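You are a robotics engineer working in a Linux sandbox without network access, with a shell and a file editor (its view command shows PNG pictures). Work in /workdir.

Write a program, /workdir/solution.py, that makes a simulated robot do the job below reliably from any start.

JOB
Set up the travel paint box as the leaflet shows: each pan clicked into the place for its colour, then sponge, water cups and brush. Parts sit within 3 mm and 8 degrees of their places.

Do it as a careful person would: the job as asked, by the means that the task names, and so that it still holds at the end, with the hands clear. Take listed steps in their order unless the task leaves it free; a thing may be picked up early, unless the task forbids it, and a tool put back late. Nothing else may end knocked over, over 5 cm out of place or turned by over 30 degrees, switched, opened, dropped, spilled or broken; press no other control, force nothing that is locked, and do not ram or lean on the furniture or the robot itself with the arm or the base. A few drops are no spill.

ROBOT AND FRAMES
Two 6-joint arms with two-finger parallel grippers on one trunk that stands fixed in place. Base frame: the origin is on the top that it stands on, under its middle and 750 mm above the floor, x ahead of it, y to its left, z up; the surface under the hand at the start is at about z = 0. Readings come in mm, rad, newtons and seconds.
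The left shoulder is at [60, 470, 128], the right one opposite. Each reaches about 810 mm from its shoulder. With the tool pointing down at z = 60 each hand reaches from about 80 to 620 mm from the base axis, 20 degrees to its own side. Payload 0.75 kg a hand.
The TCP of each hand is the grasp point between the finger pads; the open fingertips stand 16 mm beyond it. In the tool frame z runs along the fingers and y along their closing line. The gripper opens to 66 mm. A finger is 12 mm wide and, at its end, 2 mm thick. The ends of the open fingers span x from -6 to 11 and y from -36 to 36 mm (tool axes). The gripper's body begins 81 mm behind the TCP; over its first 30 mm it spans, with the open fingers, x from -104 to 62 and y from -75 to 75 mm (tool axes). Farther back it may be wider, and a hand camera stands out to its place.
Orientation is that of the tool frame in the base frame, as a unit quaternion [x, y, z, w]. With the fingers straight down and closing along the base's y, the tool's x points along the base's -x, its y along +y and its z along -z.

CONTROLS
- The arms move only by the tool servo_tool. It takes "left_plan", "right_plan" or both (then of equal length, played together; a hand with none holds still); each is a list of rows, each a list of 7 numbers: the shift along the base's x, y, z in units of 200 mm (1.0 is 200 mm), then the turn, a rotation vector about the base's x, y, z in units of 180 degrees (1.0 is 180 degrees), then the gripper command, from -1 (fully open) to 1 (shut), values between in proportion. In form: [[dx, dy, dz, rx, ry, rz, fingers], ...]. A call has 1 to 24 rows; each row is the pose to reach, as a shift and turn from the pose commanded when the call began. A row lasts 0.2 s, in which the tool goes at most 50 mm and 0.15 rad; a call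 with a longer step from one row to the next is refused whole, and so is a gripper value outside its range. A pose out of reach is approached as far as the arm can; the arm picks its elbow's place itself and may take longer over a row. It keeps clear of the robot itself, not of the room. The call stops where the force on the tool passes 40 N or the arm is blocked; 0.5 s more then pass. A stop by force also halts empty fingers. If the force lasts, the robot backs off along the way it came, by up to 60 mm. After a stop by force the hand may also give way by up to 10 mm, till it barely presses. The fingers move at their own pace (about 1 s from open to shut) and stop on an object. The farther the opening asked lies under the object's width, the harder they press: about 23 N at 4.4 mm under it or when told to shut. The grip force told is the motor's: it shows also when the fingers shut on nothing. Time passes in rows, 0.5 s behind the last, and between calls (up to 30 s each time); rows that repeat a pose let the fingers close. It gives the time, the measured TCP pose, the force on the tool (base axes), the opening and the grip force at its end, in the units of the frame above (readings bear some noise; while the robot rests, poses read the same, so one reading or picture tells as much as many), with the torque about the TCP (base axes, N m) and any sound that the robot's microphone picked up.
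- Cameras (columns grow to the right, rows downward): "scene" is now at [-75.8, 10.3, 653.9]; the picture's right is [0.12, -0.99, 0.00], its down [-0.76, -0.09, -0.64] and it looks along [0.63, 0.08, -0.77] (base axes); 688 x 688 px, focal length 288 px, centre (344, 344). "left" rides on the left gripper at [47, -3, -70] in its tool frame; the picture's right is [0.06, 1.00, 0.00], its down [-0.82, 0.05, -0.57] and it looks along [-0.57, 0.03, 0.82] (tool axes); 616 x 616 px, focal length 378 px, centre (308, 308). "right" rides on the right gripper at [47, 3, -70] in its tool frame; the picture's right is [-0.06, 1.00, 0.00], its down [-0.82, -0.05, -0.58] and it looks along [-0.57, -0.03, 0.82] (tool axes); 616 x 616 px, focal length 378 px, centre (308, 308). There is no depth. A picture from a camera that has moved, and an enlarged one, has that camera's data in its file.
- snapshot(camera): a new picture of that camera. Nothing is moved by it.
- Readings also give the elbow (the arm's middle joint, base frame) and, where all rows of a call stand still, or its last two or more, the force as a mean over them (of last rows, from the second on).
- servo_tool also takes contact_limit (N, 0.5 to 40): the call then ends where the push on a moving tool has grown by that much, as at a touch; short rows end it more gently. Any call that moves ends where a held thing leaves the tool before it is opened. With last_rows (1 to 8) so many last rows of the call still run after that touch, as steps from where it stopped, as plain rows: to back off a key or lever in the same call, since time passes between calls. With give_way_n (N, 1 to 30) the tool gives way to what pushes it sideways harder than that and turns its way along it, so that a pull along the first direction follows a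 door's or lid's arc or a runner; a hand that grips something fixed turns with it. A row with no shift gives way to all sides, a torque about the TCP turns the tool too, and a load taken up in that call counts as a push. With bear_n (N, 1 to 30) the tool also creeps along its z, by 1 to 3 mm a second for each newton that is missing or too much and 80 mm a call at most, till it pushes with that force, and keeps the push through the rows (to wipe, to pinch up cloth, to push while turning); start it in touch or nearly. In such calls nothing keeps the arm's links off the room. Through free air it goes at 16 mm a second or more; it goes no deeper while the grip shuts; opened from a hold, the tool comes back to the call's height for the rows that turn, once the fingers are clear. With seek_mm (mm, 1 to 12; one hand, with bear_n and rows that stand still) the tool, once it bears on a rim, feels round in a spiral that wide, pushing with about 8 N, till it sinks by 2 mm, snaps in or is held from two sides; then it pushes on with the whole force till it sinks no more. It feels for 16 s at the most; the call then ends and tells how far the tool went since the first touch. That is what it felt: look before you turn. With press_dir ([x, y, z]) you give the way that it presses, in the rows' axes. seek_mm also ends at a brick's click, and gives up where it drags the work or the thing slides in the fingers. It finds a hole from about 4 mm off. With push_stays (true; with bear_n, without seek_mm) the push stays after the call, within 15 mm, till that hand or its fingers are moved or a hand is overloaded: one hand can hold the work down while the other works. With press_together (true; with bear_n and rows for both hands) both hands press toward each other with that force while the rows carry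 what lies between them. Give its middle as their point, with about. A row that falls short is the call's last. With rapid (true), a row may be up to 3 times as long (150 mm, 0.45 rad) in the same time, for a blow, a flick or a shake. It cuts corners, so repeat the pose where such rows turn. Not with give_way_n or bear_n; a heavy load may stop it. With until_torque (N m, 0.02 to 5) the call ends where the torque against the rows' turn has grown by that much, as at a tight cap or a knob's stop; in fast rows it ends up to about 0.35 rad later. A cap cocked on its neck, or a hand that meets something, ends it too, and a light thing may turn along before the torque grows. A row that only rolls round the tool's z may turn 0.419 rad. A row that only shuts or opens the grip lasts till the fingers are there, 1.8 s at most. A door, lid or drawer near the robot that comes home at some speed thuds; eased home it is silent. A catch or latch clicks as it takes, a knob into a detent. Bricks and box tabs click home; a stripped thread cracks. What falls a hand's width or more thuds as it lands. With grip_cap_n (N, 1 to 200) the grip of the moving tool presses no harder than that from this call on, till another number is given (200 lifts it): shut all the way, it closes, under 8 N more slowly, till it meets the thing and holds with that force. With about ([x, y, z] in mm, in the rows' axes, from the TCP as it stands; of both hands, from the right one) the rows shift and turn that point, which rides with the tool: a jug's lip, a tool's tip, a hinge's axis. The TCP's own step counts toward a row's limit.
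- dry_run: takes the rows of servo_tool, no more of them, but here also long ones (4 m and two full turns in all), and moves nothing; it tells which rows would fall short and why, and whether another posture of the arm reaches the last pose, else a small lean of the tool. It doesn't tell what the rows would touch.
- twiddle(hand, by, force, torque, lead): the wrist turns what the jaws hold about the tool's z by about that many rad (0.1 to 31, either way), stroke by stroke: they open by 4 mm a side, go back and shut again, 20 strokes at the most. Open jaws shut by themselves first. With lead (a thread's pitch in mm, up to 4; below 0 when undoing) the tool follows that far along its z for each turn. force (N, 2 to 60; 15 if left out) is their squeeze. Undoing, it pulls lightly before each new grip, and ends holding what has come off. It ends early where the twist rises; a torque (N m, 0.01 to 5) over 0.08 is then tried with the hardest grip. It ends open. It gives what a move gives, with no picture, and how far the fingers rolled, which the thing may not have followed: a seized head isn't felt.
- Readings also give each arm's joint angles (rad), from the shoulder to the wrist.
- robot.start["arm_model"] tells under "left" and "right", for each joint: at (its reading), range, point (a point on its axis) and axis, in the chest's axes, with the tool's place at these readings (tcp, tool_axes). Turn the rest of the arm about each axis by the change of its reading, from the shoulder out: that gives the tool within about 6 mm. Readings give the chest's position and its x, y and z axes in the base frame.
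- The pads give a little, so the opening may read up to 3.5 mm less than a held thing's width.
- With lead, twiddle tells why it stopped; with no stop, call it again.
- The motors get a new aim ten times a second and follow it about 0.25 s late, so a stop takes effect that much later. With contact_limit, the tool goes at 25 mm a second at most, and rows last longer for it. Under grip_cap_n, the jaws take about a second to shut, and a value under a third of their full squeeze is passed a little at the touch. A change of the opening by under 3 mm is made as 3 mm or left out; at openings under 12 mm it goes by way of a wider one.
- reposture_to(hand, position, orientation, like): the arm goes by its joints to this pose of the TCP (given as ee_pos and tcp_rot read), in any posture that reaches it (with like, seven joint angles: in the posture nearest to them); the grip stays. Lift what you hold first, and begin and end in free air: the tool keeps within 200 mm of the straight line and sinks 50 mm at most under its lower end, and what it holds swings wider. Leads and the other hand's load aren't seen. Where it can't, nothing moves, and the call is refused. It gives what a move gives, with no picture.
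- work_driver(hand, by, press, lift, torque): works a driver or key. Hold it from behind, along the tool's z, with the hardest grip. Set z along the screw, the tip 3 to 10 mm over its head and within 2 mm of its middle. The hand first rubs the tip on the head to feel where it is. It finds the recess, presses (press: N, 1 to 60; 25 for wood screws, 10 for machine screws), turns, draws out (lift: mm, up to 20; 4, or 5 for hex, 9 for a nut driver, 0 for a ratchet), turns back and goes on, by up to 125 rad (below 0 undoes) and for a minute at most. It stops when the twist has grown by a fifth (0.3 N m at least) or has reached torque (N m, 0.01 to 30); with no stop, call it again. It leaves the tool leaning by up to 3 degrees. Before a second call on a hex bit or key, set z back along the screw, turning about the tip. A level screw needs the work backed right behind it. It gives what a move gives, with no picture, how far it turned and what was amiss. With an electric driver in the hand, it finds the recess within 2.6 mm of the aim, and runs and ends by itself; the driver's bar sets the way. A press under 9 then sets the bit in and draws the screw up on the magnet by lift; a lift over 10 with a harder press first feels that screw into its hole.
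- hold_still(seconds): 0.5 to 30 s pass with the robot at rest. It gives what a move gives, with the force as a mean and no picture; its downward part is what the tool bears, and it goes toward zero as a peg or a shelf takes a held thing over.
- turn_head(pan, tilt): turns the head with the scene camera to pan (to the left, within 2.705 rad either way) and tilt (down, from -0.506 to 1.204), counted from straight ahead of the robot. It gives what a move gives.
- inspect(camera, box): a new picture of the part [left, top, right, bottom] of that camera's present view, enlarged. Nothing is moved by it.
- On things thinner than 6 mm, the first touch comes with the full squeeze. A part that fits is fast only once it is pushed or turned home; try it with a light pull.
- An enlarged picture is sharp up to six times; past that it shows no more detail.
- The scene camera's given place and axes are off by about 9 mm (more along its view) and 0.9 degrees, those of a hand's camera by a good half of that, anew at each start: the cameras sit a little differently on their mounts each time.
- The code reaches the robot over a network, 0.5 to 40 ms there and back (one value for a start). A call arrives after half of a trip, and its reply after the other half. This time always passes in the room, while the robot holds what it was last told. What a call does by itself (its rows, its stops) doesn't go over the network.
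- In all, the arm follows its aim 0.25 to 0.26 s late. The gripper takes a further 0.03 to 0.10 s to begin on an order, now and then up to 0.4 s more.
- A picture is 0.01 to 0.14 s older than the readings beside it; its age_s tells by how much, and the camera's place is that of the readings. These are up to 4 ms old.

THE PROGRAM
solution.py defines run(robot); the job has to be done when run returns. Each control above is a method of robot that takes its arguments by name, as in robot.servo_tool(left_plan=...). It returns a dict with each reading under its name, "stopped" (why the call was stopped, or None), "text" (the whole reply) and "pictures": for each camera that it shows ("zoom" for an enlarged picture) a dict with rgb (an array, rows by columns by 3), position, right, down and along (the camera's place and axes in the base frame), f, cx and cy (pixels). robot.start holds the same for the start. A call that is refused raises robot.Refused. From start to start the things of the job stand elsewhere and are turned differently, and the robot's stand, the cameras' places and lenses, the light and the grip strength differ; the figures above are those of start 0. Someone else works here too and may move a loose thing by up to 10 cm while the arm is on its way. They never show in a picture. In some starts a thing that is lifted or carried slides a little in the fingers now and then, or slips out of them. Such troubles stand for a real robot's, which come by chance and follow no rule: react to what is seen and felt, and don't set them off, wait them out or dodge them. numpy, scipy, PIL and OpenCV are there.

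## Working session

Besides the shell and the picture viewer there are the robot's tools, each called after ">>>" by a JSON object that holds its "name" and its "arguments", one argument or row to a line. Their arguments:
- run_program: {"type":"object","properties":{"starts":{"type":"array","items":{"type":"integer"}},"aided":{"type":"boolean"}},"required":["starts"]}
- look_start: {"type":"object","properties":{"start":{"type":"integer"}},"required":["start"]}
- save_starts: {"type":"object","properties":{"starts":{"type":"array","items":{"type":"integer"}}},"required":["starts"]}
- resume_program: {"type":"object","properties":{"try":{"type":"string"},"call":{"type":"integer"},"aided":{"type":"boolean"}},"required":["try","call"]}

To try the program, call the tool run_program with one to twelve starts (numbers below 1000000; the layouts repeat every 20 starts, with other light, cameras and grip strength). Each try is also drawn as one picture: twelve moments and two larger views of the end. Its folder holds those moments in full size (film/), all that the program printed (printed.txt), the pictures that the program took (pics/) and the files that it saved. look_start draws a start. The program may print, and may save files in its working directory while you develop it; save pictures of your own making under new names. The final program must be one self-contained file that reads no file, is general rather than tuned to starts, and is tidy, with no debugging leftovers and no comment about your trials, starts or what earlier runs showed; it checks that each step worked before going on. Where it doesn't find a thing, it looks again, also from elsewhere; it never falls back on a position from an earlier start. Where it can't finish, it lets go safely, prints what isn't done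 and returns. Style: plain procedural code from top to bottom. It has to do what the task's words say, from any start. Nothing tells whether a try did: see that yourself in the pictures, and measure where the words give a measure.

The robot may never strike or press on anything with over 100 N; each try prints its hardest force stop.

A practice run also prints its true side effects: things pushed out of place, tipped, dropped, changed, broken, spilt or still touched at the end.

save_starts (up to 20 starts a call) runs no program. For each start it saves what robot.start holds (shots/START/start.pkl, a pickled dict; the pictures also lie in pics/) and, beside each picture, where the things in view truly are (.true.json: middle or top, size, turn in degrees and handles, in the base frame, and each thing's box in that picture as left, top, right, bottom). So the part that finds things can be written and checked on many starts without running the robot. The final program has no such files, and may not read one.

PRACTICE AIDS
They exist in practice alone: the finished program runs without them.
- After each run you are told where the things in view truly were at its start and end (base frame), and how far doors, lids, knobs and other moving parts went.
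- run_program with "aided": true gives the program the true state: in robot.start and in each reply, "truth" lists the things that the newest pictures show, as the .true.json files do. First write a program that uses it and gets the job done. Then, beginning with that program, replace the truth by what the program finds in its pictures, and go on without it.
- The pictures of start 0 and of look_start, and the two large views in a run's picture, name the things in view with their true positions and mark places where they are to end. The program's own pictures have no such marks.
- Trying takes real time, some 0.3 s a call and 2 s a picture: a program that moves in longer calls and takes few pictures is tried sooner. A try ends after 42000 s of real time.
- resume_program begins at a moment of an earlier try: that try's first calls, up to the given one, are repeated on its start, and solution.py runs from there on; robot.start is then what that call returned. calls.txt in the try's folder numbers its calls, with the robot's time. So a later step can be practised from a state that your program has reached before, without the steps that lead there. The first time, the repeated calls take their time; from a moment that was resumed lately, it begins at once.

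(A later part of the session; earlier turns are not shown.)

```bash
cd /workdir && cat src/p8*.py src/p6*.py
```

```text
# ---------------------------------------------------------------- planning grasps and ways

STEP_COST = 6.0
LOOK_HEIGHT = 35.0


def grasp_family(closing, width, points, depth=0.0, angles=range(0, 360, 10)):
    """Grasps that close along an axis of a thing, from all round it: tool pose, width, opening and cost.

    The fingertips lie by depth beyond one of the points; the first point is the best."""
    start = EY if closing[2] else EZ
    rows = []
    for angle in np.radians(angles):
        z = turn(angle * closing) @ start
        R = np.c_[np.cross(closing, z), closing, z]
        for point in np.array(points, float):
            cost = (np.linalg.norm(point - points[0]) / np.abs(np.subtract(points, points[0])).max()) ** 2
            T = pose(R, point + depth * z - R @ TIP)
            rows += [(T, width, width + 13, cost), (T, width, width + 7, cost + 0.8)]
    return rows


GRASPS = {kind: dict(zip(("T", "width", "opening", "cost"), map(np.array, zip(*rows)))) for kind, rows in {
    "pan": grasp_family(EY, 30, [(x, 0, z) for z in (0.5, 3, -2.5) for x in (0, 3, -3, 5.8, -5.8)])
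    + grasp_family(EX, 19, [(0, y, z) for z in (0.5, 3, -2.5) for y in (0, 8, -8)])
    + [row for way in (EZ, -EZ) for row in grasp_family(way, 12, [(0, 0, 0), (5, 0, 0), (-5, 0, 0)])],
    "sponge": grasp_family(EX, 16, [(0, y, 0) for y in (0, 13, -13, 26, -26)], -1.5)
    + grasp_family(EZ, 20, [(0, y, 0) for y in (0, 13, -13, 26, -26)], -0.5),
    "cup": grasp_family(EX, 34, [(0, 0, 5), (0, 0, -1)], 3),
    "brush": grasp_family(EX, 8.5, [(0, 0, z) for z in (-32, -22, -42, 12)], 2.5, range(55, 126, 5)),
}.items()}

# The ways in which a thing may be laid down between two grasps.
RESTS = {"pan": [np.eye(3), turn(np.pi / 2 * EY)], "sponge": [np.eye(3), turn(np.pi / 2 * EX)],
         "cup": [np.eye(3), turn(np.pi / 2 * EX)], "brush": [turn(np.pi / 2 * EX)]}


def room_for(solids, tools, gaps):
    """How clear of the solids the hand is in each of these poses, beyond what its far parts need."""
    local = HAND[:, :3] + np.multiply.outer(np.broadcast_to(gaps, len(tools)) / 2, HAND[:, 3:] * EY)
    X = local @ tools[:, :3, :3].transpose(0, 2, 1) + tools[:, None, :3, 3]
    needed = np.interp(HAND[:, 2], (-240, -60, 0, 16), (15, 5, 1, 0))
    room = np.full(len(tools), np.inf)
    for part in (HAND[:, 2] > -10, (HAND[:, 2] <= -10) & (HAND[:, 2] > -55), HAND[:, 2] <= -55):
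        points = np.ascontiguousarray(X[:, part])
        span = corners(points.min((0, 1)) - 35, points.max((0, 1)) + 35)
        for planes in solids:
            if (span @ planes[:, :3].T + planes[:, 3]).min(0).max() < 0:
                room = np.minimum(room, (clearance(planes, points) - needed[part]).min(1))
    return room


def fold(q):
    """How far the arm is folded up; from about 3.1 on, the hand comes too near to the arm's own base."""
    return q[..., 2] + 0.5 * q[..., 4]


def is_allowed(cell, hand, tool):
    """Whether the robot lets the tool go to this pose; a dry run tells where the arm is tightly folded."""
    goal = angles_for(cell, hand, shifted(tool, -2 * EZ))
    if goal is None or fold(goal) < 2.8:
        return goal is not None
    rows = rows_for(cell[hand], [forward(hand, q)[0] for q in straight(hand, read_angles(cell, hand), goal, 150)])
    return f" {len(rows)} (" not in send(cell, "dry_run", **{hand + "_plan": rows})["text"]


def strain(cell, hand, tools):
    """What these tool poses cost the arm; infinite where it can't take them."""
    q = backward(hand, tools) - cell[hand]["errors"][:6]
    cost = (np.maximum(1.3 - q[:, 2], 0) / 0.35) ** 2 + (np.maximum(0.8 - q[:, 4], 0) / 0.3) ** 2
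    cost += (np.maximum(fold(q) - 2.95, 0) / 0.08) ** 2 + (q[:, 3] / 1.5) ** 2 + (q[:, 5] / 5) ** 2
    return np.where(((q > LOWEST + 0.1) & (q < HIGHEST - 0.1)).all(1), cost, np.inf)


def tool_costs(cell, tools, openings, solids, lean):
    """For each hand, what it costs to take these tool poses. A tool that leans by lean costs one."""
    tilt, roll = np.arccos(np.clip(-tools[:, 2, 2], -1, 1)), tools[:, 2, 1]
    raised = shifted(tools, 45 * EZ)
    costs = np.array([np.maximum(strain(cell, hand, tools), strain(cell, hand, raised)) for hand in SIDE])
    costs += np.where((tilt < 2.4 * lean) & (np.abs(roll) < 0.6), (tilt / lean) ** 2 + (roll / 0.3) ** 2, np.inf)
    fit = costs.min(0) < np.inf
    if fit.any():
        room = room_for(solids, tools[fit], np.broadcast_to(openings, len(tools))[fit])
        costs[:, fit] += np.where(room < -0.5, np.inf, (np.maximum(3 - room, 0) / 1.3) ** 2)
    return costs


def grasp_costs(cell, kind, T, solids, lean=0.5):
    """The cost for each hand, each pose that looks the same as T, and each grasp; and those poses."""
    grasps = GRASPS[kind]
    equals = T @ np.array([pose(R) for R in KINDS[kind]["same"]])
    tools = equals[:, None] @ grasps["T"]
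    e, g = np.nonzero((tools[..., 2, 2] < -0.3) & (np.abs(tools[..., 2, 1]) < 0.6))
    costs = np.full((2,) + tools.shape[:2], np.inf)
    costs[:, e, g] = tool_costs(cell, tools[e, g], grasps["opening"][g], solids, lean)
    return costs, equals


def free_spots(cell, thing):
    """Poses in which the thing can lie well apart from all else, on the table or on the board."""
    shape, poses = KINDS[thing["kind"]], []
    solids = obstacles(cell, thing)[2:]
    spots = [(-165, y) for y in range(-280, 281, 80)] + [(x, y) for x in (-40, 50) for y in (-250, -185, 185, 250)]
    for spot in apply(cell["box"], np.c_[spots, np.zeros(len(spots))]):
        for rest in RESTS[thing["kind"]]:
            alike = len([R for R in shape["same"] if np.allclose(rest @ R @ rest.T @ EZ, EZ)])
            for yaw in spins(8)[:max(1, 8 // alike)]:
                T = pose(yaw @ rest, (*spot[:2], ground(cell, spot) - (shape["hull"] @ rest[2]).min()))
                X = apply(T, shape["skin"])
                if least_clearance(solids, X) > 18 and np.ptp(ground(cell, X + 12 * unit(X - T[:3, 3]))) == 0:
                    poses.append(T)
    return poses


def plan_ways(cell, thing, aside):
    """For each hand and grasp: where to take the thing next, and the cost from there to its place.

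    The cheapest way may lead over free spots, to change hands or to turn the thing upright.
    With aside, any free spot will do."""
    kind, solids, gripping = thing["kind"], obstacles(cell, thing), GRASPS[thing["kind"]]["cost"]
    goals = [grasp_costs(cell, kind, place_of(cell, thing), solids, lean=0.25)]
    direct = grasp_costs(cell, kind, thing["T"], solids)[0].min(1) + goals[0][0].min(1) + gripping
    if aside or direct.min() > STEP_COST + 2:
        goals += [grasp_costs(cell, kind, T, solids) for T in free_spots(cell, thing)]
    tables = np.array([costs.min(1) for costs, _ in goals])
    poses = np.array([equals[costs.argmin(1)] for costs, equals in goals])
    values = np.r_[np.inf if aside else 0.0, np.full(len(goals) - 1, 0.0 if aside else np.inf)]
    for _ in range(3):
        onward = (tables + values[:, None, None]).min(0) + gripping
        values[1:] = np.minimum(values[1:], (tables[1:] + onward).min((1, 2)) + STEP_COST)
    totals = tables + values[:, None, None] + gripping
    best = totals.argmin(0)
    return {"cost": totals.min(0), "goal": np.take_along_axis(poses, best[None, ..., None, None], 0)[0],
            "final": best == 0}


def choose_move(cell, thing, ways, near=None):
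    """The best hand and grasp with which to begin one of these ways, or None.

    Grasps like those that have failed cost more, and so do those that are turned far from the pose near."""
    grasps = GRASPS[thing["kind"]]
    costs, equals = grasp_costs(cell, thing["kind"], thing["T"], obstacles(cell, thing))
    tools = equals[:, None] @ grasps["T"]

    def turned_from(T):
        return np.linalg.norm((tools - T)[..., :3, :3], axis=(2, 3))

    costs += ways["cost"][:, None] + sum(2.5 * (turned_from(T) < 0.3) for T in thing["failed"])
    if near is not None:
        costs += np.minimum(turned_from(near), 1.5)
    for _ in range(40):
        i, e, g = np.unravel_index(np.argmin(costs), costs.shape)
        if costs[i, e, g] == np.inf:
            break
        if is_allowed(cell, list(SIDE)[i], tools[e, g]):
            return {"hand": list(SIDE)[i], "tool": tools[e, g], "held": inverse(grasps["T"][g]),
                    "width": grasps["width"][g], "opening": grasps["opening"][g],
                    "goal": ways["goal"][i, g], "final": ways["final"][i, g]}
        costs[i][turned_from(tools[e, g]) < 0.05] = np.inf
    return None


def above(tool, height):
    """The tool pose raised by height, square to its fingers' closing line so that they touch nothing."""
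    return shifted(tool, height * unit(EZ - tool[2, 1] * tool[:3, 1]))


def raised_angles(cell, hand, T, height):
    """Angles for T raised to at least this height, drawn in towards the shoulder as far as that needs."""
    inward = unit(np.array([60, 470 * SIDE[hand], 0]) - T[:3, 3] * (1, 1, 0))
    tries = (angles_for(cell, hand, shifted(T, max(height - T[2, 3], 0) * EZ + d * inward)) for d in range(0, 99, 12))
    return next((q for q in tries if q is not None), None)


def travel(cell, hand, goal, thing=None, held=None):
    """Takes the tool, and the thing that it may hold, to the pose goal on a way that is clear."""
    solids = obstacles(cell, thing)
    gap, ways = max(gap_of(cell, hand), 33 * (1 - cell[hand]["grip"])), []
    start, end = read_angles(cell, hand), angles_for(cell, hand, goal)
    for height in (0, 85, 120, 170, 230):
        up, down = (raised_angles(cell, hand, T, height) for T in (true_pose(cell, hand), goal))
        if up is None or down is None or end is None:
            continue
        hub = angles_for(cell, hand, pose(DOWN, (280, 150 * SIDE[hand], max(height, 140))))
        for stations in ([up, down], [up, np.r_[hub[:5], (up[5] + down[5]) / 2], down]):
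            across = [q for a, b in zip(stations, stations[1:]) for q in straight(hand, a, b, 40)]
            tools = np.array([forward(hand, q + cell[hand]["errors"][:6])[0] for q in [up] + across])
            room = room_for(solids, tools, gap).min()
            if thing is not None:
                skin = apply(held, KINDS[thing["kind"]]["skin"])
                room = min(room, least_clearance(solids, np.vstack([apply(T, skin) for T in tools])))
            path = straight(hand, start, up, 22) + [up] + across + [down] + straight(hand, down, end, 22)
            ways.append((min(room, 20) - 0.05 * len(path), path))
    return bool(ways) and follow(cell, hand, max(ways, key=lambda way: way[0])[1])


# ---------------------------------------------------------------- the kit and its surroundings

ACROSS = turn(np.pi / 2 * EZ)
BOARD_LEVEL = 13.0
BOARD = ((-102, -311, -18), (400, 311, -5))
LEAFLET = solid([(226 + d + 152 * t, y, -5 + 263 * t) for d in (0, 8) for y in (-213, 213) for t in (0, 1)])

# In the box's frame: board and leaflet; floor and lid; battens; walls; sponge and cup holders; brush rests.
KIT = [solid(corners(*BOARD)), LEAFLET] + [solid(corners((x0, y0, -5), (x1, y1, top))) for x0, x1, y0, y1, top in (
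    (-61, 61, -120, 120, 0), (60, 188, -120, 120, 3),
    (-70, -62, -90, 90, 3), (-40, 40, 120, 129, 3), (-40, 40, -129, -120, 3),
    (-61.7, -59.3, -120, 120, 10), (59.3, 64, -120, 120, 10), (-61, 61, 117.7, 120, 10), (-61, 61, -120, -117.7, 10),
    (-41, 41, 84, 106, 3.3), (-47, 47, -113, -73, 2.6),
    (-8, 8, -5.1, 0.1, 7), (-8, 8, -59.8, -54.6, 7), (165, 183, -222, -213, 5.7), (165, 183, -277, -268, 5.7))]
PRONGS = [solid(corners((x0, y0, -5), (x1, y1, top))) for x0, x1, y0, y1, top in (
    (-8, 8, -5.1, 0.1, 12), (-8, 8, -59.8, -54.6, 12), (165, 183, -222, -213, 13), (165, 183, -277, -268, 13))]

# In the base frame: the mast, the arms' bases and the wall behind the table.
ROBOT = [solid(prism(52, 0, 60)), solid(np.vstack([prism(35, 0, 90), prism(30, 500, 550) - (130, 0, 0)]))] + [
    solid(prism(radius, 0, top) + (60, y, 0)) for y in (470, -470) for radius, top in ((108, 22), (72, 78), (55, 170))]
WALL = solid(corners((690, -900, 0), (900, 900, 900)))

# The leaflet's steps: the back row, then the front row, each listed from right to left.
ROWS = (("purple", "pink", "red", "orange", "yellow", "white"), ("black", "grey", "brown", "green", "teal", "blue"))

# Red, green and blue of each part, as shares of those of the box.
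COLOURS = {"white": (1.22, 1.19, 1.11), "yellow": (1.16, 0.95, 0.13), "orange": (1.11, 0.55, 0.17),
           "red": (0.92, 0.22, 0.19), "pink": (1.16, 0.6, 0.76), "purple": (0.49, 0.3, 0.69),
           "blue": (0.22, 0.38, 0.83), "teal": (0.2, 0.67, 0.67), "green": (0.32, 0.65, 0.23),
           "brown": (0.52, 0.32, 0.22), "grey": (0.61, 0.63, 0.63), "black": (0.23, 0.23, 0.22),
           "sponge": (1.09, 0.92, 0.21), "back cup": (0.59, 0.83, 1.0), "front cup": (0.59, 0.83, 1.0),
           "brush": (0.53, 0.34, 0.29)}

# Of each kind: its edge models, its coloured patches, the corners of its hull, the turns that leave
# it looking the same, the turns to try when seeking it and the grain (mm) of that search.
KINDS = {
    "pan": {"models": [pan_model(False), pan_model(True)],
            "patches": block_patches((19, 30, 12), (EX, -EX, EY, -EY, EZ)),
            "hull": corners((-9.5, -15, -6), (9.5, 15, 6)), "same": spins(2),
            "turns": turn_grid(14), "grain": 1.6},
    "sponge": {"models": [sponge_model()],
               "patches": block_patches((16, 76, 20), (EX, -EX, EY, -EY, EZ, -EZ)),
               "hull": corners((-8, -38, -10), (8, 38, 10)), "same": spins(2) + [R @ DOWN for R in spins(2)],
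               "turns": np.array([R for R in turn_grid(18) if R[2, 2] > -0.1]), "grain": 2.6},
    "cup": {"models": [cup_model()],
            "patches": round_patches([(17, -7, 1, 0), (17, 0, 1, 0), (17, 7, 1, 0), (16.6, 14, 0, 1), (9, -14, 0, -1)]),
            "hull": prism(17.7, -14.3, 14.3), "same": spins(18),
            "turns": turn_grid(1, 10), "grain": 1.6},
    "brush": {"models": [brush_model()],
              "patches": round_patches([(4, z, 1, 0) for z in (-45, -20, 10)]),
              "hull": prism(4.4, -71, 71, 8), "same": spins(24),
              "turns": np.array([R @ turn(a * EY) for R in spins(120) for a in (1.42, 1.57, 1.72)]), "grain": 3.0},
}
for shape in KINDS.values():
    shape["solid"] = solid(shape["hull"])
    outline = shape["models"][0][shape["models"][0][:, 15] == OUTLINE, :3]
    shape["skin"] = np.random.default_rng(0).permutation(outline)[:200]


def list_things():
    """The parts in the order of the leaflet, each with its place in the box's frame.

    Within a row, the pans beside the brush rests come first, while there is room to hold them by their sides."""
    places = [("pan", row[i], pose(ACROSS, (x, -53.2 + 23 * i, 3.0)))
              for row, x in zip(ROWS, (27.2, -27.2)) for i in (0, 2, 4, 1, 3, 5)]
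    places += [("sponge", "sponge", pose(ACROSS, (0, 95, 7))),
               ("cup", "back cup", pose(p=(27.2, -93.35, 11.5))), ("cup", "front cup", pose(p=(-27.2, -93.35, 11.5))),
               ("brush", "brush", pose(turn(-np.pi / 2 * EX), (0, 3, 11.8)))]
    return [{"kind": kind, "name": name, "model": KINDS[kind]["models"][name == "white"], "place": place, "T": None,
             "seated": False, "clicked": kind != "pan", "done": False, "failed": [], "missed_at": []}
            for kind, name, place in places]


def loose_things(cell, but=None):
    return [thing for thing in cell["things"] if not thing["done"] and thing is not but]


def lying_about(cell, but=None):
    return [thing for thing in loose_things(cell, but) if thing["T"] is not None]


def place_of(cell, thing):
    return cell["box"] @ thing["place"]


def hull_of(thing, grow=0.0):
    return moved_solid(thing["T"], KINDS[thing["kind"]]["solid"] - (0, 0, 0, grow))


def supports(cell):
    """What a thing may lie on: the table first, then the board, the box and the leaflet."""
    return [np.array([[0, 0, 1.0, 0]])] + [moved_solid(cell["box"], planes) for planes in KIT]


def fixed_solids(cell):
    return supports(cell) + [moved_solid(cell["box"], planes) for planes in PRONGS] + ROBOT + [WALL]


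def other_solids(cell, thing=None, grow=0.0):
    return [hull_of(other, grow) for other in cell["things"] if other is not thing and other["T"] is not None]


def obstacles(cell, thing=None):
    return fixed_solids(cell) + other_solids(cell, thing) + cell["clutter"]


def solids_near(solids, X, reach):
    """The table, and those of the other solids that come within reach of the points X."""
    middle = X.mean(0)
    reach += np.linalg.norm(X - middle, axis=1).max()
    return solids[:1] + [planes for planes in solids[1:] if clearance(planes, middle) < reach]


def least_clearance(solids, X):
    return np.min([clearance(planes, X).min(-1) for planes in solids], 0)


def on_board(cell, X, margin=0.0):
    local = apply(inverse(cell["box"]), X)[..., :2]
    return ((local > np.array(BOARD[0][:2]) + margin) & (local < np.array(BOARD[1][:2]) - margin)).all(-1)


def ground(cell, X):
    return np.where(on_board(cell, X), BOARD_LEVEL, 0.0)


def aligned(kind, T, like):
    """A round thing's pose, spun about its axis to be like another."""
    if kind not in ("cup", "brush"):
        return T
    x = unit(np.cross(like[:3, 1], T[:3, 2]))
    return pose(np.c_[x, np.cross(T[:3, 2], x), T[:3, 2]], T[:3, 3])


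def squared(kind, T):
    """A round thing's pose, spun about its axis so that its x axis is level."""
    x = np.cross(EZ, T[:3, 2])
    if kind not in ("cup", "brush") or np.linalg.norm(x) < 0.1:
        return T
    return pose(np.c_[unit(x), np.cross(T[:3, 2], unit(x)), T[:3, 2]], T[:3, 3])
```

```bash
cd /workdir && cat src/p4*.py src/p7*.py
```

```text
# ---------------------------------------------------------------- moving the arms
# "Read" angles are those that the motors tell; true poses are corrected by the calibration.
# The aim is the pose last commanded; the joints trail it by their friction and their load.

LOWEST = np.array([-3.0, -1.78, 0.45, -3.0, 0.3, -3.0])
HIGHEST = np.array([3.0, 1.18, 3.0, 3.0, 2.15, 3.0])
COMPLIANCE = np.array([7, 4, 4, 12, 9, 60]) / 1000


def read_pose(cell, hand):
    reply = cell["reply"]
    return pose(Rotation.from_quat(reply[hand + "_tcp_rot"]).as_matrix(), reply[hand + "_ee_pos"])


def read_angles(cell, hand):
    """The joint angles, refined by the tool pose, which reads finer than they do."""
    q = np.delete(np.array(cell["reply"][hand + "_joint angles"], float), 2)
    now, J = forward(hand, q)
    weight = np.array([1, 1, 1, 200, 200, 200])
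    J = J * weight[:, None]
    return q + np.linalg.solve(J.T @ J + 25 * np.eye(6), J.T @ (difference(read_pose(cell, hand), now) * weight))


def weight_torques(hand, q):
    """The torque (N m) that the arm's own weight puts on each joint."""
    T, J = forward(hand, q)
    torques = -0.9 * (J[2] + np.cross(J[3:].T, -110 * T[:3, 2])[:, 2])
    fore = 0.45 * 300 * np.sin(q[1] + q[2])
    torques[1:3] += fore + 1.2 * (59.55 * np.cos(q[1]) + 300 * np.sin(q[1])), fore
    return torques * 0.00981


def true_pose(cell, hand):
    q, errors = read_angles(cell, hand), cell[hand]["errors"]
    return forward(hand, q + errors[:6] + errors[6:12] * weight_torques(hand, q))[0]


def angles_for(cell, hand, T):
    """The read angles at which the tool truly has the pose T; None if it can't."""
    q, errors = backward(hand, T), cell[hand]["errors"]
    q = q - errors[:6] - errors[6:12] * weight_torques(hand, q)
    return q if (q > LOWEST).all() and (q < HIGHEST).all() else None


def lag(arm, hand, q):
    """How far the aim must lead the joints, given the ways (+1 or -1) in which they last moved."""
    load = weight_torques(hand, q)[1]
    usual = np.array([0, -3.5 - 2.45 * load, -8, 0, 0, 0]) + arm["ways"] * (4, 12 + 1.1 * abs(load), 9.5, 4, 5, 5)
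    return usual / 1000 + (arm["trim"] * [1 + arm["ways"], 1 - arm["ways"]]).sum(0) / 2


def send(cell, control, **arguments):
    """Calls a control and counts the clicks that it hears. Gives the reply, or None if it is refused."""
    try:
        reply = getattr(cell["robot"], control)(**arguments)
    except cell["robot"].Refused:
        return None
    heard = str(reply.get("heard"))
    cell["clicks"] += ("snap" in heard) - ("pop" in heard)
    if "left_ee_pos" in reply:
        cell["reply"] = reply
    return reply


def reset_aim(cell, hand):
    """Goes by the joints to where the tool is, after which the aim is known."""
    T = cell[hand]["aim"] = read_pose(cell, hand)
    send(cell, "reposture_to", hand=hand, position=T[:3, 3].tolist(), like=list(cell["reply"][hand + "_joint angles"]),
         orientation=Rotation.from_matrix(T[:3, :3]).as_quat().tolist())


def rows_for(arm, poses):
    return [(difference(T, arm["aim"]) / (200, 200, 200, np.pi, np.pi, np.pi)).tolist() + [arm["grip"]] for T in poses]


def play(cell, hand, aims, hold=0, **options):
    """Runs the aim through these joint angles. Where that is cut short, the hand rises and False is returned."""
    arm = cell[hand]
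    poses = []
    for a, b in zip([backward(hand, arm["aim"])] + list(aims), aims):
        step = difference(forward(hand, b)[0], forward(hand, a)[0])
        n = int(max(np.linalg.norm(step[:3]) / 46, np.linalg.norm(step[3:]) / 0.135)) + 1
        poses += [forward(hand, a + (b - a) * (i + 1) / n)[0] for i in range(n)]
    poses += poses[-1:] * hold
    for first in range(0, len(poses), 24):
        part = poses[first:first + 24]
        reply = send(cell, "servo_tool", **{hand + "_plan": rows_for(arm, part)}, **options)
        if reply is None:
            return False
        arm["aim"] = part[-1]
        if reply["stopped"] or "out of reach" in reply["text"]:
            rise = [shifted(part[-1], z * EZ) for z in (15, 35, 55)]
            send(cell, "servo_tool", **{hand + "_plan": rows_for(arm, rise)})
            reset_aim(cell, hand)
            return False
    return True


def straight(hand, q0, q1, pace):
    """Joint angles that take the tool in a straight line between two postures."""
    A, B = forward(hand, q0)[0], forward(hand, q1)[0]
    n = int(max(np.linalg.norm(B[:3, 3] - A[:3, 3]) / pace, np.abs(q1 - q0).max() * 300 / pace)) + 1
    path = []
    for t in np.arange(1, n + 1) / n:
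        between = (1 - t) * q0 + t * q1
        z = unit((1 - t) * A[:3, 2] + t * B[:3, 2])
        x = unit(np.cross(EY, z))
        q = backward(hand, pose(np.c_[x, np.cross(z, x), z], (1 - t) * A[:3, 3] + t * B[:3, 3]))
        path.append(between if np.isnan(q).any() else np.minimum(np.r_[q[:5], between[5]], HIGHEST))
    return path


def follow(cell, hand, path):
    """Takes the joints along a path of read angles, leading each by its lag, which it learns as it goes."""
    arm = cell[hand]
    turning, aims = read_angles(cell, hand), []
    for q in path:
        moves = np.where((q - turning) * arm["ways"] > 0, True, np.abs(q - turning) > 0.002)
        arm["ways"] = np.where(moves, np.sign(q - turning), arm["ways"])
        turning = np.where(moves, q, turning)
        aims.append(q + lag(arm, hand, q))
    if not play(cell, hand, aims, hold=3):
        return False
    if np.linalg.norm(cell["reply"][hand + "_wrist_force"]) < 4.5:
        miss = np.clip(path[-1] - read_angles(cell, hand), -0.008, 0.008)
        arm["trim"] += 0.15 * miss * [arm["ways"] > 0, arm["ways"] < 0]
    return True


def move_to(cell, hand, poses, pace):
    """Takes the tool in straight lines through these true poses, pace mm a row."""
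    stations = [read_angles(cell, hand)] + [angles_for(cell, hand, T) for T in poses]
    if any(q is None for q in stations):
        return False
    return follow(cell, hand, [q for a, b in zip(stations, stations[1:]) for q in straight(hand, a, b, pace)])


def push_down(cell, hand, q, force):
    """Bends the soft joints from the posture q so that the fingertips bear straight down with this force."""
    arm, (T, J) = cell[hand], forward(hand, q)
    torques = -force / 1000 * (J[2] + np.cross(J[3:].T, T[:3, :3] @ TIP)[:, 2])
    arm["ways"] = np.where(np.abs(torques) > 0.03 * force, np.sign(torques), arm["ways"])
    start, end = backward(hand, arm["aim"]), q + lag(arm, hand, q) + COMPLIANCE * torques
    return play(cell, hand, np.linspace(start, end, 4)[1:], hold=2)


def ease_off(cell, hand):
    """Aims the joints at where they are, so that the hand neither pushes nor sinks once it lets go."""
    arm, q = cell[hand], read_angles(cell, hand)
    arm["ways"] = np.zeros(6)
    play(cell, hand, [q + lag(arm, hand, q)])


def gap_of(cell, hand):
    return cell["reply"][hand + "_finger_gap"]


def set_gap(cell, hand, gap, **options):
    cell[hand]["grip"] = float(np.clip(1 - gap / 33, -1, 1))
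    return play(cell, hand, [backward(hand, cell[hand]["aim"])], **options)


# ---------------------------------------------------------------- finding the parts

FREE = (10, 10, 10, 0.4, 0.4, 0.4)
RESTING = (10, 10, 1.0, 0.015, 0.015, 0.4)


def merit(fit):
    return (fit[1] - 0.4) * fit[2]


def fit_kind(view, kind, T, reaches, spread):
    """The best fit from T on; a pan is also tried as the white one and the other way up."""
    models = KINDS[kind]["models"]
    fit = fit_model(view, models[0], T, reaches, spread=spread)
    if kind != "pan":
        return fit
    return max([fit] + [fit_model(view, model, start @ pose(R), reaches[-3:], spread=spread)
                        for model, R, start in ((models[1], None, T), (models[0], DOWN, fit[0]), (models[1], DOWN, T))],
               key=merit)


def levelled(kind, T):
    """T turned by the least angle that lets such a thing lie flat."""
    up = T[2, :3]
    ways = np.array([EZ, unit(up * (1, 1, 0))]) if kind in ("cup", "brush") else np.eye(3)
    way = ways[np.argmax(np.abs(ways @ up))]
    way = T[:3, :3] @ way * np.sign(way @ up)
    return pose(turn(unit(np.cross(way, EZ)) * np.arccos(min(way[2], 1))) @ T[:3, :3], T[:3, 3])


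def come_to_rest(solids, view, kind, T):
    """T moved along the line of sight to where the thing touches what lies under it."""
    way = T[:3, 3] - view["T"][:3, 3]
    doubt = 0.025 * np.linalg.norm(way)
    steps = np.arange(-40, 40, 0.7)
    X = apply(T, KINDS[kind]["skin"]) + steps[:, None, None] * unit(way)
    solids = solids_near(solids, X[len(X) // 2], 42)
    gap, lower = least_clearance(solids, X), least_clearance(solids, X - 2 * EZ)
    misfit = np.minimum(gap, 0) ** 2 + np.maximum(lower + 2, 0) ** 2 + (steps / doubt) ** 2
    return shifted(T, unit(way) * steps[np.argmin(misfit)])


def seek_kind(view, solids, kind, centre, radius, guesses=()):
    """The best pose of such a thing within radius of centre, as seen, and how well it fits.

    Lying flat is likelier than leaning, the more so where there is nothing to lean on."""
    model, turns, grain = KINDS[kind]["models"][0], KINDS[kind]["turns"], KINDS[kind]["grain"]
    reaches = grain * np.array([2, 1.2, 0.7, 0.4])
    flat = turns[np.abs(turns[:, 2]).max(1) > 0.995]
    leaning = [fit_model(view, model, T, reaches[:3], spread=FREE)
               for T in propose(view, model, turns, centre, radius, grain, 8) + list(guesses)]
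    leaning = [fit_kind(view, kind, fit[0], reaches[1:], FREE) for fit in sorted(leaning, key=merit)[-3:]]
    fits = []
    for T in propose(view, model, flat, centre, radius, grain, 4) + [fit[0] for fit in leaning] + list(guesses):
        T = come_to_rest(solids, view, kind, levelled(kind, T))
        fits.append(fit_kind(view, kind, T, reaches, RESTING))
    for T, share, length in leaning:
        X = apply(come_to_rest(solids, view, kind, T), KINDS[kind]["skin"])
        propped = least_clearance(solids, X[X[:, 2] > X[:, 2].min() + 4]) < 3
        fits.append((T, share, length * (0.85 if propped else 0.5)))
    return max(fits, key=merit)


def white_of(cell, views):
    """The colour in which these views show the bare inside of the box's lid."""
    X = apply(cell["box"], [(x, y, -2) for x in range(80, 180, 12) for y in range(-105, -64, 8)])
    return np.median(np.vstack([sample(view["rgb"], project(view, X))[in_sight(view, X)] for view in views]), 0)


def colour_of(view, kind, T):
    """The colour of a thing, less the shade on its steep faces; NaN where a pan shows only its bare bottom."""
    patches = KINDS[kind]["patches"]
    X, normals = apply(T, patches[:, :3]), patches[:, 3:] @ T[:3, :3].T
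    to_eye = (unit(view["T"][:3, 3] - X) * normals).sum(1)
    if to_eye.max() < 0.3:
        return np.full(3, np.nan)
    shown = np.clip(to_eye - 0.2, 1e-6, 1) * (1.1 + normals[:, 2]) ** 2 * (in_sight(view, X) + 1e-6)
    rgb = sample(view["rgb"], project(view, X)) / (0.62 + 0.38 * np.clip(normals[:, 2:], 0, 1))
    order = np.argsort(rgb, 0)
    middle = np.argmax(np.cumsum(shown[order], 0) > shown.sum() / 2, 0)
    return np.take_along_axis(rgb, order, 0)[middle, range(3)] / view["white"]


def colour_misfit(rgb, name, glare_cost=1.0):
    """How far colours are from that of the named part; some shade or glare counts little."""
    shade, glare = (a.ravel() for a in np.meshgrid(np.arange(-0.6, 0.31, 0.1), (0, 0.1, 0.2, 0.3)))
    looks = np.log(np.outer(np.exp(shade), COLOURS[name]) + glare[:, None] + 0.06)
    misfits = np.linalg.norm(np.log(rgb[..., None, :] + 0.06) - looks, axis=-1)
    return np.nan_to_num((misfits + 0.4 * np.abs(shade) + glare_cost * glare).min(-1), nan=0.3)


def has_colour(view, thing, T):
    """Whether what lies at T has about the thing's colour, and not rather that of another pan."""
    rgb = colour_of(view, thing["kind"], T)
    names = [name for row in ROWS for name in row] if thing["kind"] == "pan" else [thing["name"]]
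    misfits = {name: colour_misfit(rgb, name, glare_cost=0.4) for name in names}
    return misfits[thing["name"]] < min(0.8, 0.2 + min(misfits.values()))


def busy_spots(view):
    """Where the view has edges in more than one direction: the places, and how much so, busiest first."""
    shrink = min(1.0, 1.15 * view["T"][2, 3] / view["f"])
    small = cv2.resize(view["rgb"], None, fx=shrink, fy=shrink, interpolation=cv2.INTER_AREA)
    small = cv2.GaussianBlur(np.log(small + 20), (0, 0), 0.8)
    gx, gy = cv2.Sobel(small, cv2.CV_32F, 1, 0), cv2.Sobel(small, cv2.CV_32F, 0, 1)
    power = (gx ** 2 + gy ** 2).sum(2)
    xx, xy, yy = (cv2.GaussianBlur((a * b).sum(2) / (power + 0.4), (0, 0), 7)
                  for a, b in ((gx, gx), (gx, gy), (gy, gy)))
    busy = (xx + yy) / 2 - np.hypot((xx - yy) / 2, xy)
    rows, columns = np.nonzero((busy == cv2.dilate(busy, np.ones((15, 15)))) & (busy > 0.07))
    order = np.argsort(-busy[rows, columns])
    return on_level(view, (np.c_[columns, rows][order] + 0.5) / shrink - 0.5, 20.0), busy[rows, columns][order]


def over_box(cell, X):
    local = apply(inverse(cell["box"]), X)
    return (np.abs(local[..., 0] - 62) < 136) & (np.abs(local[..., 1]) < 132)


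def open_spots(cell, view):
    """The busy spots of a view at which a part could lie, and how busy they are."""
    spots, busy = busy_spots(view)
    is_open = (least_clearance(ROBOT, spots[:, None]) > 8) & in_sight(view, spots + 12 * EZ)
    is_open &= (spots[:, 0] > 20) & (spots[:, 0] < 660) & (np.abs(spots[:, 1] - cell["box"][1, 3]) < 470)
    is_open &= ~over_box(cell, spots) | ("bare" in cell)
    return spots[is_open], busy[is_open]


def sight_things(cell, view, wanted, spots):
    """All at these spots that isn't known and looks like one of the wanted things, the best fit first."""
    solids = supports(cell) + [hull_of(thing) for thing in cell["things"] if thing["done"]]
    known = [hull_of(thing, 5) for thing in cell["things"] if thing["T"] is not None]
    looks = {(thing["kind"], thing["name"]) for thing in wanted}
    looks |= {("pan", "white") for thing in wanted if thing["kind"] == "pan"}
    sightings, around = [], np.array([(x, y, 0) for x in range(-14, 15, 4) for y in range(-14, 15, 4)])
    for spot in spots:
        if any(hides(planes, view["T"][:3, 3], spot[None] - 15 * EZ)[0] for planes in known):
            continue
        nearby = sample(view["rgb"], project(view, spot + around)) / view["white"]
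        for kind in sorted({kind for kind, name in looks if np.sort(colour_misfit(nearby, name))[2] < 0.22}):
            T, share, length = seek_kind(view, solids, kind, spot, np.abs(KINDS[kind]["hull"]).max() + 5)
            T = come_to_rest(solids, view, kind, T)
            colour = colour_of(view, kind, T)
            misfit = min(colour_misfit(colour, thing["name"]) for thing in wanted if thing["kind"] == kind)
            is_box = over_box(cell, T[:3, 3]) and not (
                "bare" in cell and np.abs(colour - colour_of(cell["bare"], kind, T)).max() > 0.12)
            score = merit((T, share, length))
            if share > 0.55 and score > 35 and misfit < 0.7 and not is_box:
                sightings.append({"kind": kind, "T": squared(kind, T), "colour": colour, "merit": score})
                if score > 60:
                    known.append(hull_of(sightings[-1], 3))
    kept = []
    for sighting in sorted(sightings, key=lambda sighting: -sighting["merit"]):
        core = apply(sighting["T"], 0.5 * KINDS[sighting["kind"]]["skin"])
        if all(clearance(planes, core).min() > 0 for planes in other_solids(cell) + [hull_of(other) for other in kept]):
            kept.append(sighting)
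    return kept


def doubt_of(thing, sighting):
    """How unlikely it is that the sighting is this thing; the more so where it has been sought in vain."""
    if sighting["kind"] != thing["kind"]:
        return 9.0
    in_vain = sum(np.linalg.norm(spot - sighting["T"][:3, 3]) < 25 for spot in thing["missed_at"])
    return colour_misfit(sighting["colour"], thing["name"]) + 6 / (sighting["merit"] - 20) + 0.12 * in_vain ** 2


def identify(cell, view, spots):
    """Gives a pose to each thing that lacks one and that the view shows at one of the spots."""
    wanted = [thing for thing in cell["things"] if thing["T"] is None]
    sightings = sight_things(cell, view, wanted, spots)
    doubts = [[doubt_of(thing, sighting) for sighting in sightings] + [0.6] * len(wanted) for thing in wanted]
    for i, j in zip(*linear_sum_assignment(np.reshape(doubts, (len(wanted), len(sightings) + len(wanted))))):
        if j < len(sightings):
            wanted[i]["T"] = sightings[j]["T"]


def notice_others(cell, view, thing, centre):
    """Renews the poses of other parts that have come to lie near centre since they were last seen."""
    others, spots = loose_things(cell, thing), open_spots(cell, view)[0]
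    is_close = np.linalg.norm((spots - centre)[:, :2], axis=1) < np.abs(KINDS[thing["kind"]]["hull"]).max() + 45
    for sighting in sight_things(cell, view, others, spots[is_close & ~over_box(cell, spots)]):
        was_far = np.array([other["T"] is not None and not is_near(other["T"], sighting["T"], 120) for other in others])
        if sighting["merit"] > 60 and not over_box(cell, sighting["T"][:3, 3]):
            others[np.argmin([doubt_of(other, sighting) for other in others] + 0.4 * was_far)]["T"] = sighting["T"]
```

>>> {"name": "resume_program", "arguments": {
  "try": "022_start117",
  "call": 404
}}

```text
start 117: the program ran to its end; ended at 897 s after 37 calls; force stops 0; side effects: none; picture: runs/024_start117/film.png
truly, at the start (base frame, mm): firm sponge block middle [356.0, 375.0, 23.0], turned 166.0 degrees; small water cup middle [379.0, -123.0, 27.0], turned -142.0 degrees; small water cup middle [202.0, -180.0, 27.0], turned 78.0 degrees; short travel brush middle [466.0, -122.0, 28.0], turned -90.0 degrees; white full pan middle [259.0, -73.0, 19.0], turned 172.0 degrees; yellow full pan middle [170.0, 276.0, 10.0], turned -150.0 degrees; orange full pan middle [310.0, -142.0, 19.0], turned -162.0 degrees; red full pan middle [408.0, 346.0, 19.0], turned -57.0 degrees; pink full pan middle [506.0, 333.0, 19.0], turned -135.0 degrees; purple full pan middle [551.0, -184.0, 19.0], turned -141.0 degrees; blue full pan middle [411.0, 406.0, 15.0], turned -41.0 degrees; teal full pan middle [421.0, -213.0, 19.0], turned 93.0 degrees; green full pan middle [184.0, 91.0, 14.0], turned -89.0 degrees; brown full pan middle [214.0, 327.0, 19.0], turned -178.0 degrees; grey full pan middle [179.0, 177.0, 13.0], turned -114.0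 degrees; black full pan middle [292.0, -206.0, 19.0], turned -37.0 degrees
truly, at the end (base frame, mm): firm sponge block middle [291.0, 187.0, 25.0], turned -90.0 degrees; small water cup middle [379.0, -123.0, 27.0], turned -142.0 degrees; small water cup middle [202.0, -180.0, 27.0], turned 78.0 degrees; short travel brush middle [466.0, -122.0, 28.0], turned -90.0 degrees; white full pan middle [318.0, 153.0, 21.0], turned -89.0 degrees; yellow full pan middle [318.0, 130.0, 21.0], turned 90.0 degrees; orange full pan middle [318.0, 107.0, 21.0], turned 90.0 degrees; red full pan middle [318.0, 85.0, 21.0], turned -89.0 degrees; pink full pan middle [318.0, 62.0, 21.0], turned 90.0 degrees; purple full pan middle [318.0, 39.0, 21.0], turned 90.0 degrees; blue full pan middle [264.0, 153.0, 21.0], turned -90.0 degrees; teal full pan middle [264.0, 130.0, 21.0], turned -90.0 degrees; green full pan middle [264.0, 107.0, 21.0], turned -90.0 degrees; brown full pan middle [264.0, 85.0, 21.0], turned -91.0 degrees; grey full pan middle [264.0, 62.0, 21.0], turned -89.0 degrees; black full pan middle [264.0, 39.0, 21.0], turned 91.0 degrees
depth -1 end [259.2 179.4  52.5] height 0.2 F [0.9, -0.7, 1.6]
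depth -1 end [319.2 179.7  53. ] height 1.6 F [1.0, 0.1, 6.9]
depth -3 end [259.7 181.   52.4] height -2.4 F [1.9, 0.3, 3.5]
depth -3 end [319.7 181.3  52.6] height -3.1 F [0.0, -0.1, 4.2]
depth -1 end [259.5 181.3  52.3] height -1.3 F [0.8, -1.6, 1.9]
depth -1 end [319.5 181.6  52.5] height -0.7 F [0.0, -0.8, 1.3]
depth -3 end [259.5 181.4  52.5] height -3.5 F [0.2, -0.5, 4.6]
depth -3 end [319.5 181.7  52.4] height -2.2 F [0.8, -1.4, 3.7]
```

>>> {"name": "resume_program", "arguments": {
  "try": "023_start117",
  "call": 419
}}

```text
start 117: the program ran to its end; ended at 901 s after 37 calls; force stops 0; side effects: none; picture: runs/025_start117/film.png
truly, at the start (base frame, mm): firm sponge block middle [356.0, 375.0, 23.0], turned 166.0 degrees; small water cup middle [379.0, -123.0, 27.0], turned -142.0 degrees; small water cup middle [202.0, -180.0, 27.0], turned 78.0 degrees; short travel brush middle [466.0, -122.0, 28.0], turned -90.0 degrees; white full pan middle [259.0, -73.0, 19.0], turned 172.0 degrees; yellow full pan middle [170.0, 276.0, 10.0], turned -150.0 degrees; orange full pan middle [310.0, -142.0, 19.0], turned -162.0 degrees; red full pan middle [408.0, 346.0, 19.0], turned -57.0 degrees; pink full pan middle [506.0, 333.0, 19.0], turned -135.0 degrees; purple full pan middle [551.0, -184.0, 19.0], turned -141.0 degrees; blue full pan middle [411.0, 406.0, 15.0], turned -41.0 degrees; teal full pan middle [421.0, -213.0, 19.0], turned 93.0 degrees; green full pan middle [184.0, 91.0, 14.0], turned -89.0 degrees; brown full pan middle [214.0, 327.0, 19.0], turned -178.0 degrees; grey full pan middle [179.0, 177.0, 13.0], turned -114.0 degrees; black full pan middle [292.0, -206.0, 19.0], turned -37.0 degrees
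truly, at the end (base frame, mm): firm sponge block middle [292.0, 186.0, 25.0], turned -90.0 degrees; small water cup middle [379.0, -123.0, 27.0], turned -142.0 degrees; small water cup middle [202.0, -180.0, 27.0], turned 78.0 degrees; short travel brush middle [466.0, -122.0, 28.0], turned -90.0 degrees; white full pan middle [320.0, 153.0, 21.0], turned -91.0 degrees; yellow full pan middle [320.0, 130.0, 21.0], turned 90.0 degrees; orange full pan middle [320.0, 107.0, 21.0], turned 90.0 degrees; red full pan middle [320.0, 84.0, 21.0], turned -90.0 degrees; pink full pan middle [320.0, 62.0, 21.0], turned 90.0 degrees; purple full pan middle [320.0, 39.0, 21.0], turned -90.0 degrees; blue full pan middle [266.0, 153.0, 21.0], turned -89.0 degrees; teal full pan middle [266.0, 130.0, 21.0], turned -90.0 degrees; green full pan middle [266.0, 107.0, 21.0], turned -90.0 degrees; brown full pan middle [266.0, 84.0, 21.0], turned -90.0 degrees; grey full pan middle [266.0, 62.0, 21.0], turned -90.0 degrees; black full pan middle [266.0, 39.0, 21.0], turned 90.0 degrees
depth -1 end [260.9 180.4  52.8] height -0.0 F [0.9, -1.0, 1.3]
depth -1 end [320.9 180.8  52.4] height -0.9 F [0.2, -0.1, 3.1]
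depth -3 end [261.  180.4  52.7] height -2.8 F [0.8, -0.7, 3.2]
depth -3 end [321.  180.9  52.5] height -2.4 F [0.0, -0.6, 2.6]
depth -1 end [260.7 181.2  52.3] height -1.1 F [0.7, -1.0, 1.7]
depth -1 end [320.7 181.9  52.4] height -0.2 F [-0.5, -1.0, 1.5]
depth -3 end [260.5 181.   52.4] height -2.3 F [0.8, -1.0, 2.3]
depth -3 end [320.5 181.7  52.6] height -3.0 F [-0.7, 0.2, 4.8]
```

```bash
cd /workdir && ls runs | tail -5 && cat sub.py && cat devhook.py && cat summ.py
```

```text
023_start117
023_start125
023_start62
024_start117
025_start117
def sub(fn,a,b):
    fn=[f for f in __import__('glob').glob('/workdir/src/'+fn+'*')][0] if len(fn)==2 else fn
    s=open(fn).read(); assert s.count(a)==1,(fn,a,s.count(a)); open(fn,'w').write(s.replace(a,b))
def subdef(fn,name,new):
    import re
    fn=[f for f in __import__('glob').glob('/workdir/src/'+fn+'*')][0] if len(fn)==2 else fn
    s=open(fn).read(); m=re.search(r'^def '+name+r'\(.*?(?=^\S|\Z)',s,re.S|re.M); assert m,(fn,name)
    old=m.group(0); tail=old[len(old.rstrip('\n')):]
    open(fn,'w').write(s.replace(old,new.strip('\n')+tail if new.strip() else ''))


# ================================================================ DEV ONLY
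import pickle, time, traceback
LOG=[]; _f=open('trace.txt','w'); _t0=time.time(); NPIC=[2]
np.set_printoptions(linewidth=200,suppress=True,precision=1)
def D(A,B): return difference(A,B)*[1,1,1,57.3,57.3,57.3]
def tr(*a): print(*a,file=_f,flush=True)
_send=send
def send(cell, control, **arguments):
    reply=_send(cell,control,**arguments)
    if reply is None: tr('      !! REFUSED',control); return reply
    if control in ('snapshot','inspect','dry_run'):
        if reply.get('heard'): tr('      !! heard in',control,reply.get('heard'))
        return reply
    if reply['time']>2300: raise RuntimeError('dev abort')
    d={k:v for k,v in reply.items() if k!='pictures'}; d.update(control=control,args=arguments,aim={h:cell[h]['aim'].copy() for h in SIDE}); LOG.append(d)
    if 'out of reach' in reply['text']: tr('      !! call',len(LOG),[x for x in reply['text'].split('\n') if 'out of reach' in x])
    if reply.get('stopped') or reply.get('heard'): tr('      !! call',len(LOG),'t=%.0f'%reply['time'],'stopped',reply.get('stopped'),'heard',reply.get('heard'))
    return reply
_take_picture=take_picture
def take_picture(cell,camera,box=None):
    p=_take_picture(cell,camera,box); NPIC[0]+=1
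    LOG.append(dict(control='picture',camera=camera,box=box,age=p.get('age_s'),n=NPIC[0],
        T=cell.get('head',{}).get('T') if camera=='scene' else true_pose(cell,camera)@mount(cell,camera),tool=None if camera=='scene' else true_pose(cell,camera),
        gap=None if camera=='scene' else cell['reply'][camera+'_finger_gap'],boxpose=cell.get('box'),things=[dict(t) for t in cell['things']],mount=None if camera=='scene' else mount(cell,camera),white=cell.get('head' if camera=='scene' else camera,{}).get('white')))
    return p
def wrap(name,after):
    f=globals()[name]
    def g(*a,**k):
        before={id(x):dict(x) for x in a if isinstance(x,dict)}; t=time.process_time(); before['n']=len(FITS)
        r=f(*a,**k); after(r,before,time.process_time()-t,*a,**k); return r
    globals()[name]=g
tl=lambda T:np.degrees(np.arccos(np.clip(-T[2,2],-1,1)))
LAST={}
def _fm(r,b,t,*a,**k): LAST['fit']=r
def _keep(key):
    def f(r,b,t,*a,**k): LAST[key]=r
    return f
_fit_model=fit_model
FITS=[]
def fit_model(*a,**k):
    r=_fit_model(*a,**k); FITS.append(r); return r
wrap('seek_kind',_keep('seek')); wrap('has_colour',lambda r,b,t,v,th,T:LAST.update(col=colour_misfit(colour_of(v,th['kind'],T),th['name']))); LAST['col']=-1; wrap('is_allowed',lambda r,b,t,cell,h,T:r or tr('        not allowed',T[:3,3],T[:3,0]*10))
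wrap('calibrate',lambda r,b,t,cell,h:tr('calibrate',h,r,len(cell['sightings']),cell[h]['errors']*np.r_[[57]*6,[1000]*6,1,1,1,57,57,57],'box',D(cell['box'],pose()),'white',cell[h]['white'],'cpu %.0f'%t))
wrap('identify',lambda r,b,t,cell,v,s:tr('identify pic',NPIC[0],'missing',[x['name'] for x in cell['things'] if x['T'] is None],'cpu %.0f'%t))
wrap('note_clutter',lambda r,b,t,cell,v:tr('  clutter',len(cell['clutter']),[(x['name'],x['T'][:3,3].round().tolist(),round(180-tl(x['T']))) for x in cell['things'] if x['T'] is not None and not x['done']]))
def _look(r,b,t,cell,h,th):
    T0=b[id(th)]['T']
    tr('    look pic',NPIC[0],th['name'],'SEATED' if th['seated'] else ('NOT THERE' if not r else 'moved %s at %s tilt %.0f'%(D(th['T'],T0),th['T'][:3,3],180-tl(th['T'])))+' share %.2f len %.0f col %.2f'%(*LAST['seek'][1:],LAST['col']))
wrap('look_at',_look)
def _seated(r,b,t,cell,v,box,th):
    P=box@th['place']; T,share,L=max(FITS[b['n']:],key=lambda f:merit(f)-np.linalg.norm(difference(f[0],P)))
    tr('      seated?',th['name'],r is not None and is_near(r,P,*TOLERANCE[th["kind"]]),D(aligned(th['kind'],T,P),P),'share %.2f len %.0f col %.2f'%(share,L,colour_misfit(colour_of(v,th['kind'],T),th['name'])))
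wrap('see_placed',_seated)
wrap('see_box',lambda r,b,t,cell,v:tr('      box',None if r is None else D(r,b[id(cell)]['box']),'share %.2f len %.0f'%FITS[-1][1:]))
wrap('see_held',lambda r,b,t,cell,v,th,m:(LOG[-1].update(held=r,move=dict(m)),tr('    held pic',NPIC[0],None if r is None else D(r,m['meant']),'share %.2f len %.0f'%max(FITS[b['n']:],key=merit)[1:],'gap',gap_of(cell,m['hand']))))
wrap('plan_ways',lambda r,b,t,cell,th,aside:tr(' plan',th['name'],'aside' if aside else '','cpu %.0f'%t,'call',len(LOG),'t=%.0f'%cell['reply']['time']))
wrap('pick_up',lambda m,b,t,cell,th,ways,mv:tr('  PICK',th['name'],'FAILED' if m is None else '%s w%d o%d tilt %.0f>%.0f %s gap %.1f'%(m['hand'],m['width'],m['opening'],tl(m['tool']),tl(m['goal']@inverse(m['held'])),'final' if m['final'] else m['goal'][:3,3],gap_of(cell,m['hand']))))
wrap('move_to',lambda r,b,t,cell,h,P,pace:tr('        move',r,D(true_pose(cell,h),P[-1]),'F',np.array(cell['reply'][h+'_wrist_force']),'z %.0f'%P[-1][2,3]))
wrap('travel',lambda r,b,t,cell,h,G,*a:tr('        travel',h,r,D(true_pose(cell,h),G)))
wrap('set_gap',lambda r,b,t,cell,h,g,**k:tr('        gap',g,'->',gap_of(cell,h),cell['reply'][h+'_finger_force']))
wrap('push_down',lambda r,b,t,cell,h,q,F:tr('        push',F,r,'F',np.array(cell['reply'][h+'_wrist_force']),D(read_pose(cell,h),forward(h,q)[0])))
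wrap('click_in',lambda r,b,t,cell,th:tr('  CLICK',th['name'],r))
wrap('other_spot',lambda r,b,t,*a:tr('  SPOT_FOR',None if r is None else r[:3,3]))
_notice=notice_others
def notice_others(cell,view,thing,centre):
    old=[t['T'] for t in cell['things']]; t0=time.process_time(); keep=dict(LAST); _notice(cell,view,thing,centre); LAST.update(keep)
    for t,T in zip(cell['things'],old):
        if t['T'] is not T: tr('      NOTICED pic',NPIC[0],t['name'],t['T'][:3,3],'was',None if T is None else T[:3,3])
wrap('lower',lambda r,b,t,cell,th,m:r or tr('  LOWER refused',th['name']))
wrap('check_box',lambda r,b,t,cell:tr('== CHECK clicks',cell['clicks'],'loose',len(loose_things(cell))))
wrap('install',lambda r,b,t,cell,th:tr('== INSTALL',th['name'],th['done'],'cpu %.0f real %.0f'%(t,time.time()-_t0)))
wrap('get_ready',lambda r,b,t,cell:(LAST.update(cell=cell),tr('ready',r,'cpu %.0f real %.0f'%(t,time.time()-_t0))))
_run=run
def run(robot):
    try: _run(robot)
    except Exception: tr(traceback.format_exc()); print(traceback.format_exc()[-600:])
    pickle.dump(LOG,open('log.pkl','wb'))
    if 'cell' in LAST: pickle.dump({k:v for k,v in LAST['cell'].items() if k not in('robot','reply','bare')},open('cell.pkl','wb'))
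    print('calls',len(LOG),'real %.0f cpu %.0f'%(time.time()-_t0,time.process_time()))
wrap('stopping_height',lambda r,b,t,*a:tr('      stop at',r))
_let_go=let_go
def let_go(cell,hand,opening):
    n=len(LOG); a=cell['reply']; _let_go(cell,hand,opening); R=[a]+[l for l in LOG[n:] if l['control']=='servo_tool']
    tr('      LETGO',' | '.join('dz %.1f F %.1f gap %.1f ff %.1f'%(r[hand+'_ee_pos'][2]-a[hand+'_ee_pos'][2],r[hand+'_wrist_force'][2],r[hand+'_finger_gap'],r[hand+'_finger_force']) for r in R[:-1]))
import sys,glob,re
for pat in sys.argv[1:]:
  for d in sorted(glob.glob('runs/'+pat+'*')):
    try: t=open(d+'/trace.txt').read()
    except: continue
    print('=====',d,open(d+'/printed.txt').read().strip()[-300:].replace('\n',' | '))
    for blk in re.split(r'(?<=\n)(?<=\d\n)(?= plan)',t)[:0]: pass
    cur=[]
    for l in t.split('\n'):
        cur.append(l)
        if l.startswith('== ') or l.startswith('ready') :
            s='\n'.join(cur); n=lambda k:s.count(k)
            ev={k:v for k,v in dict(picks=n('  PICK')-n(' FAILED'),pickfail=n(' FAILED'),lowers=len(re.findall('held pic',s)),notthere=n('NOT THERE'),search=n('identify'),stop=len(re.findall(r'stopped (?!None)',s)),reach=n('out of reach'),clickfail=len(re.findall('CLICK \\w+ False',s)),spot=n('SPOT_FOR'),pop=n('pop'),thud=n('thud'),heldnone=len(re.findall(r'held pic \d+ None',s)),boxnone=n('box None'),unseated=len(re.findall(r'seated\? [a-z ]+ \[?False',s)),denied=n('not allowed'),noticed=n('NOTICED'),lowfail=n('LOWER refused'),refused=n('REFUSED')).items() if v}
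            usual=ev.get('picks',0)<=1 and ev.get('lowers',0)<=3 and set(ev)<={'picks','lowers'} and 'True' in l
            if l.startswith('== CHECK'): usual=not ev
            if l.startswith('ready'): usual=ev=={'search':1}
            if not usual: print('  ',l.replace('== INSTALL ','').split(' cpu')[0],' '.join('%s=%d'%kv for kv in ev.items()),'pics',re.findall(r'pic (\d+)',s)[:1])
            cur=[]
    for l in cur:
        if 'False' in l or 'Error' in l: print('   END',l[:140])
```

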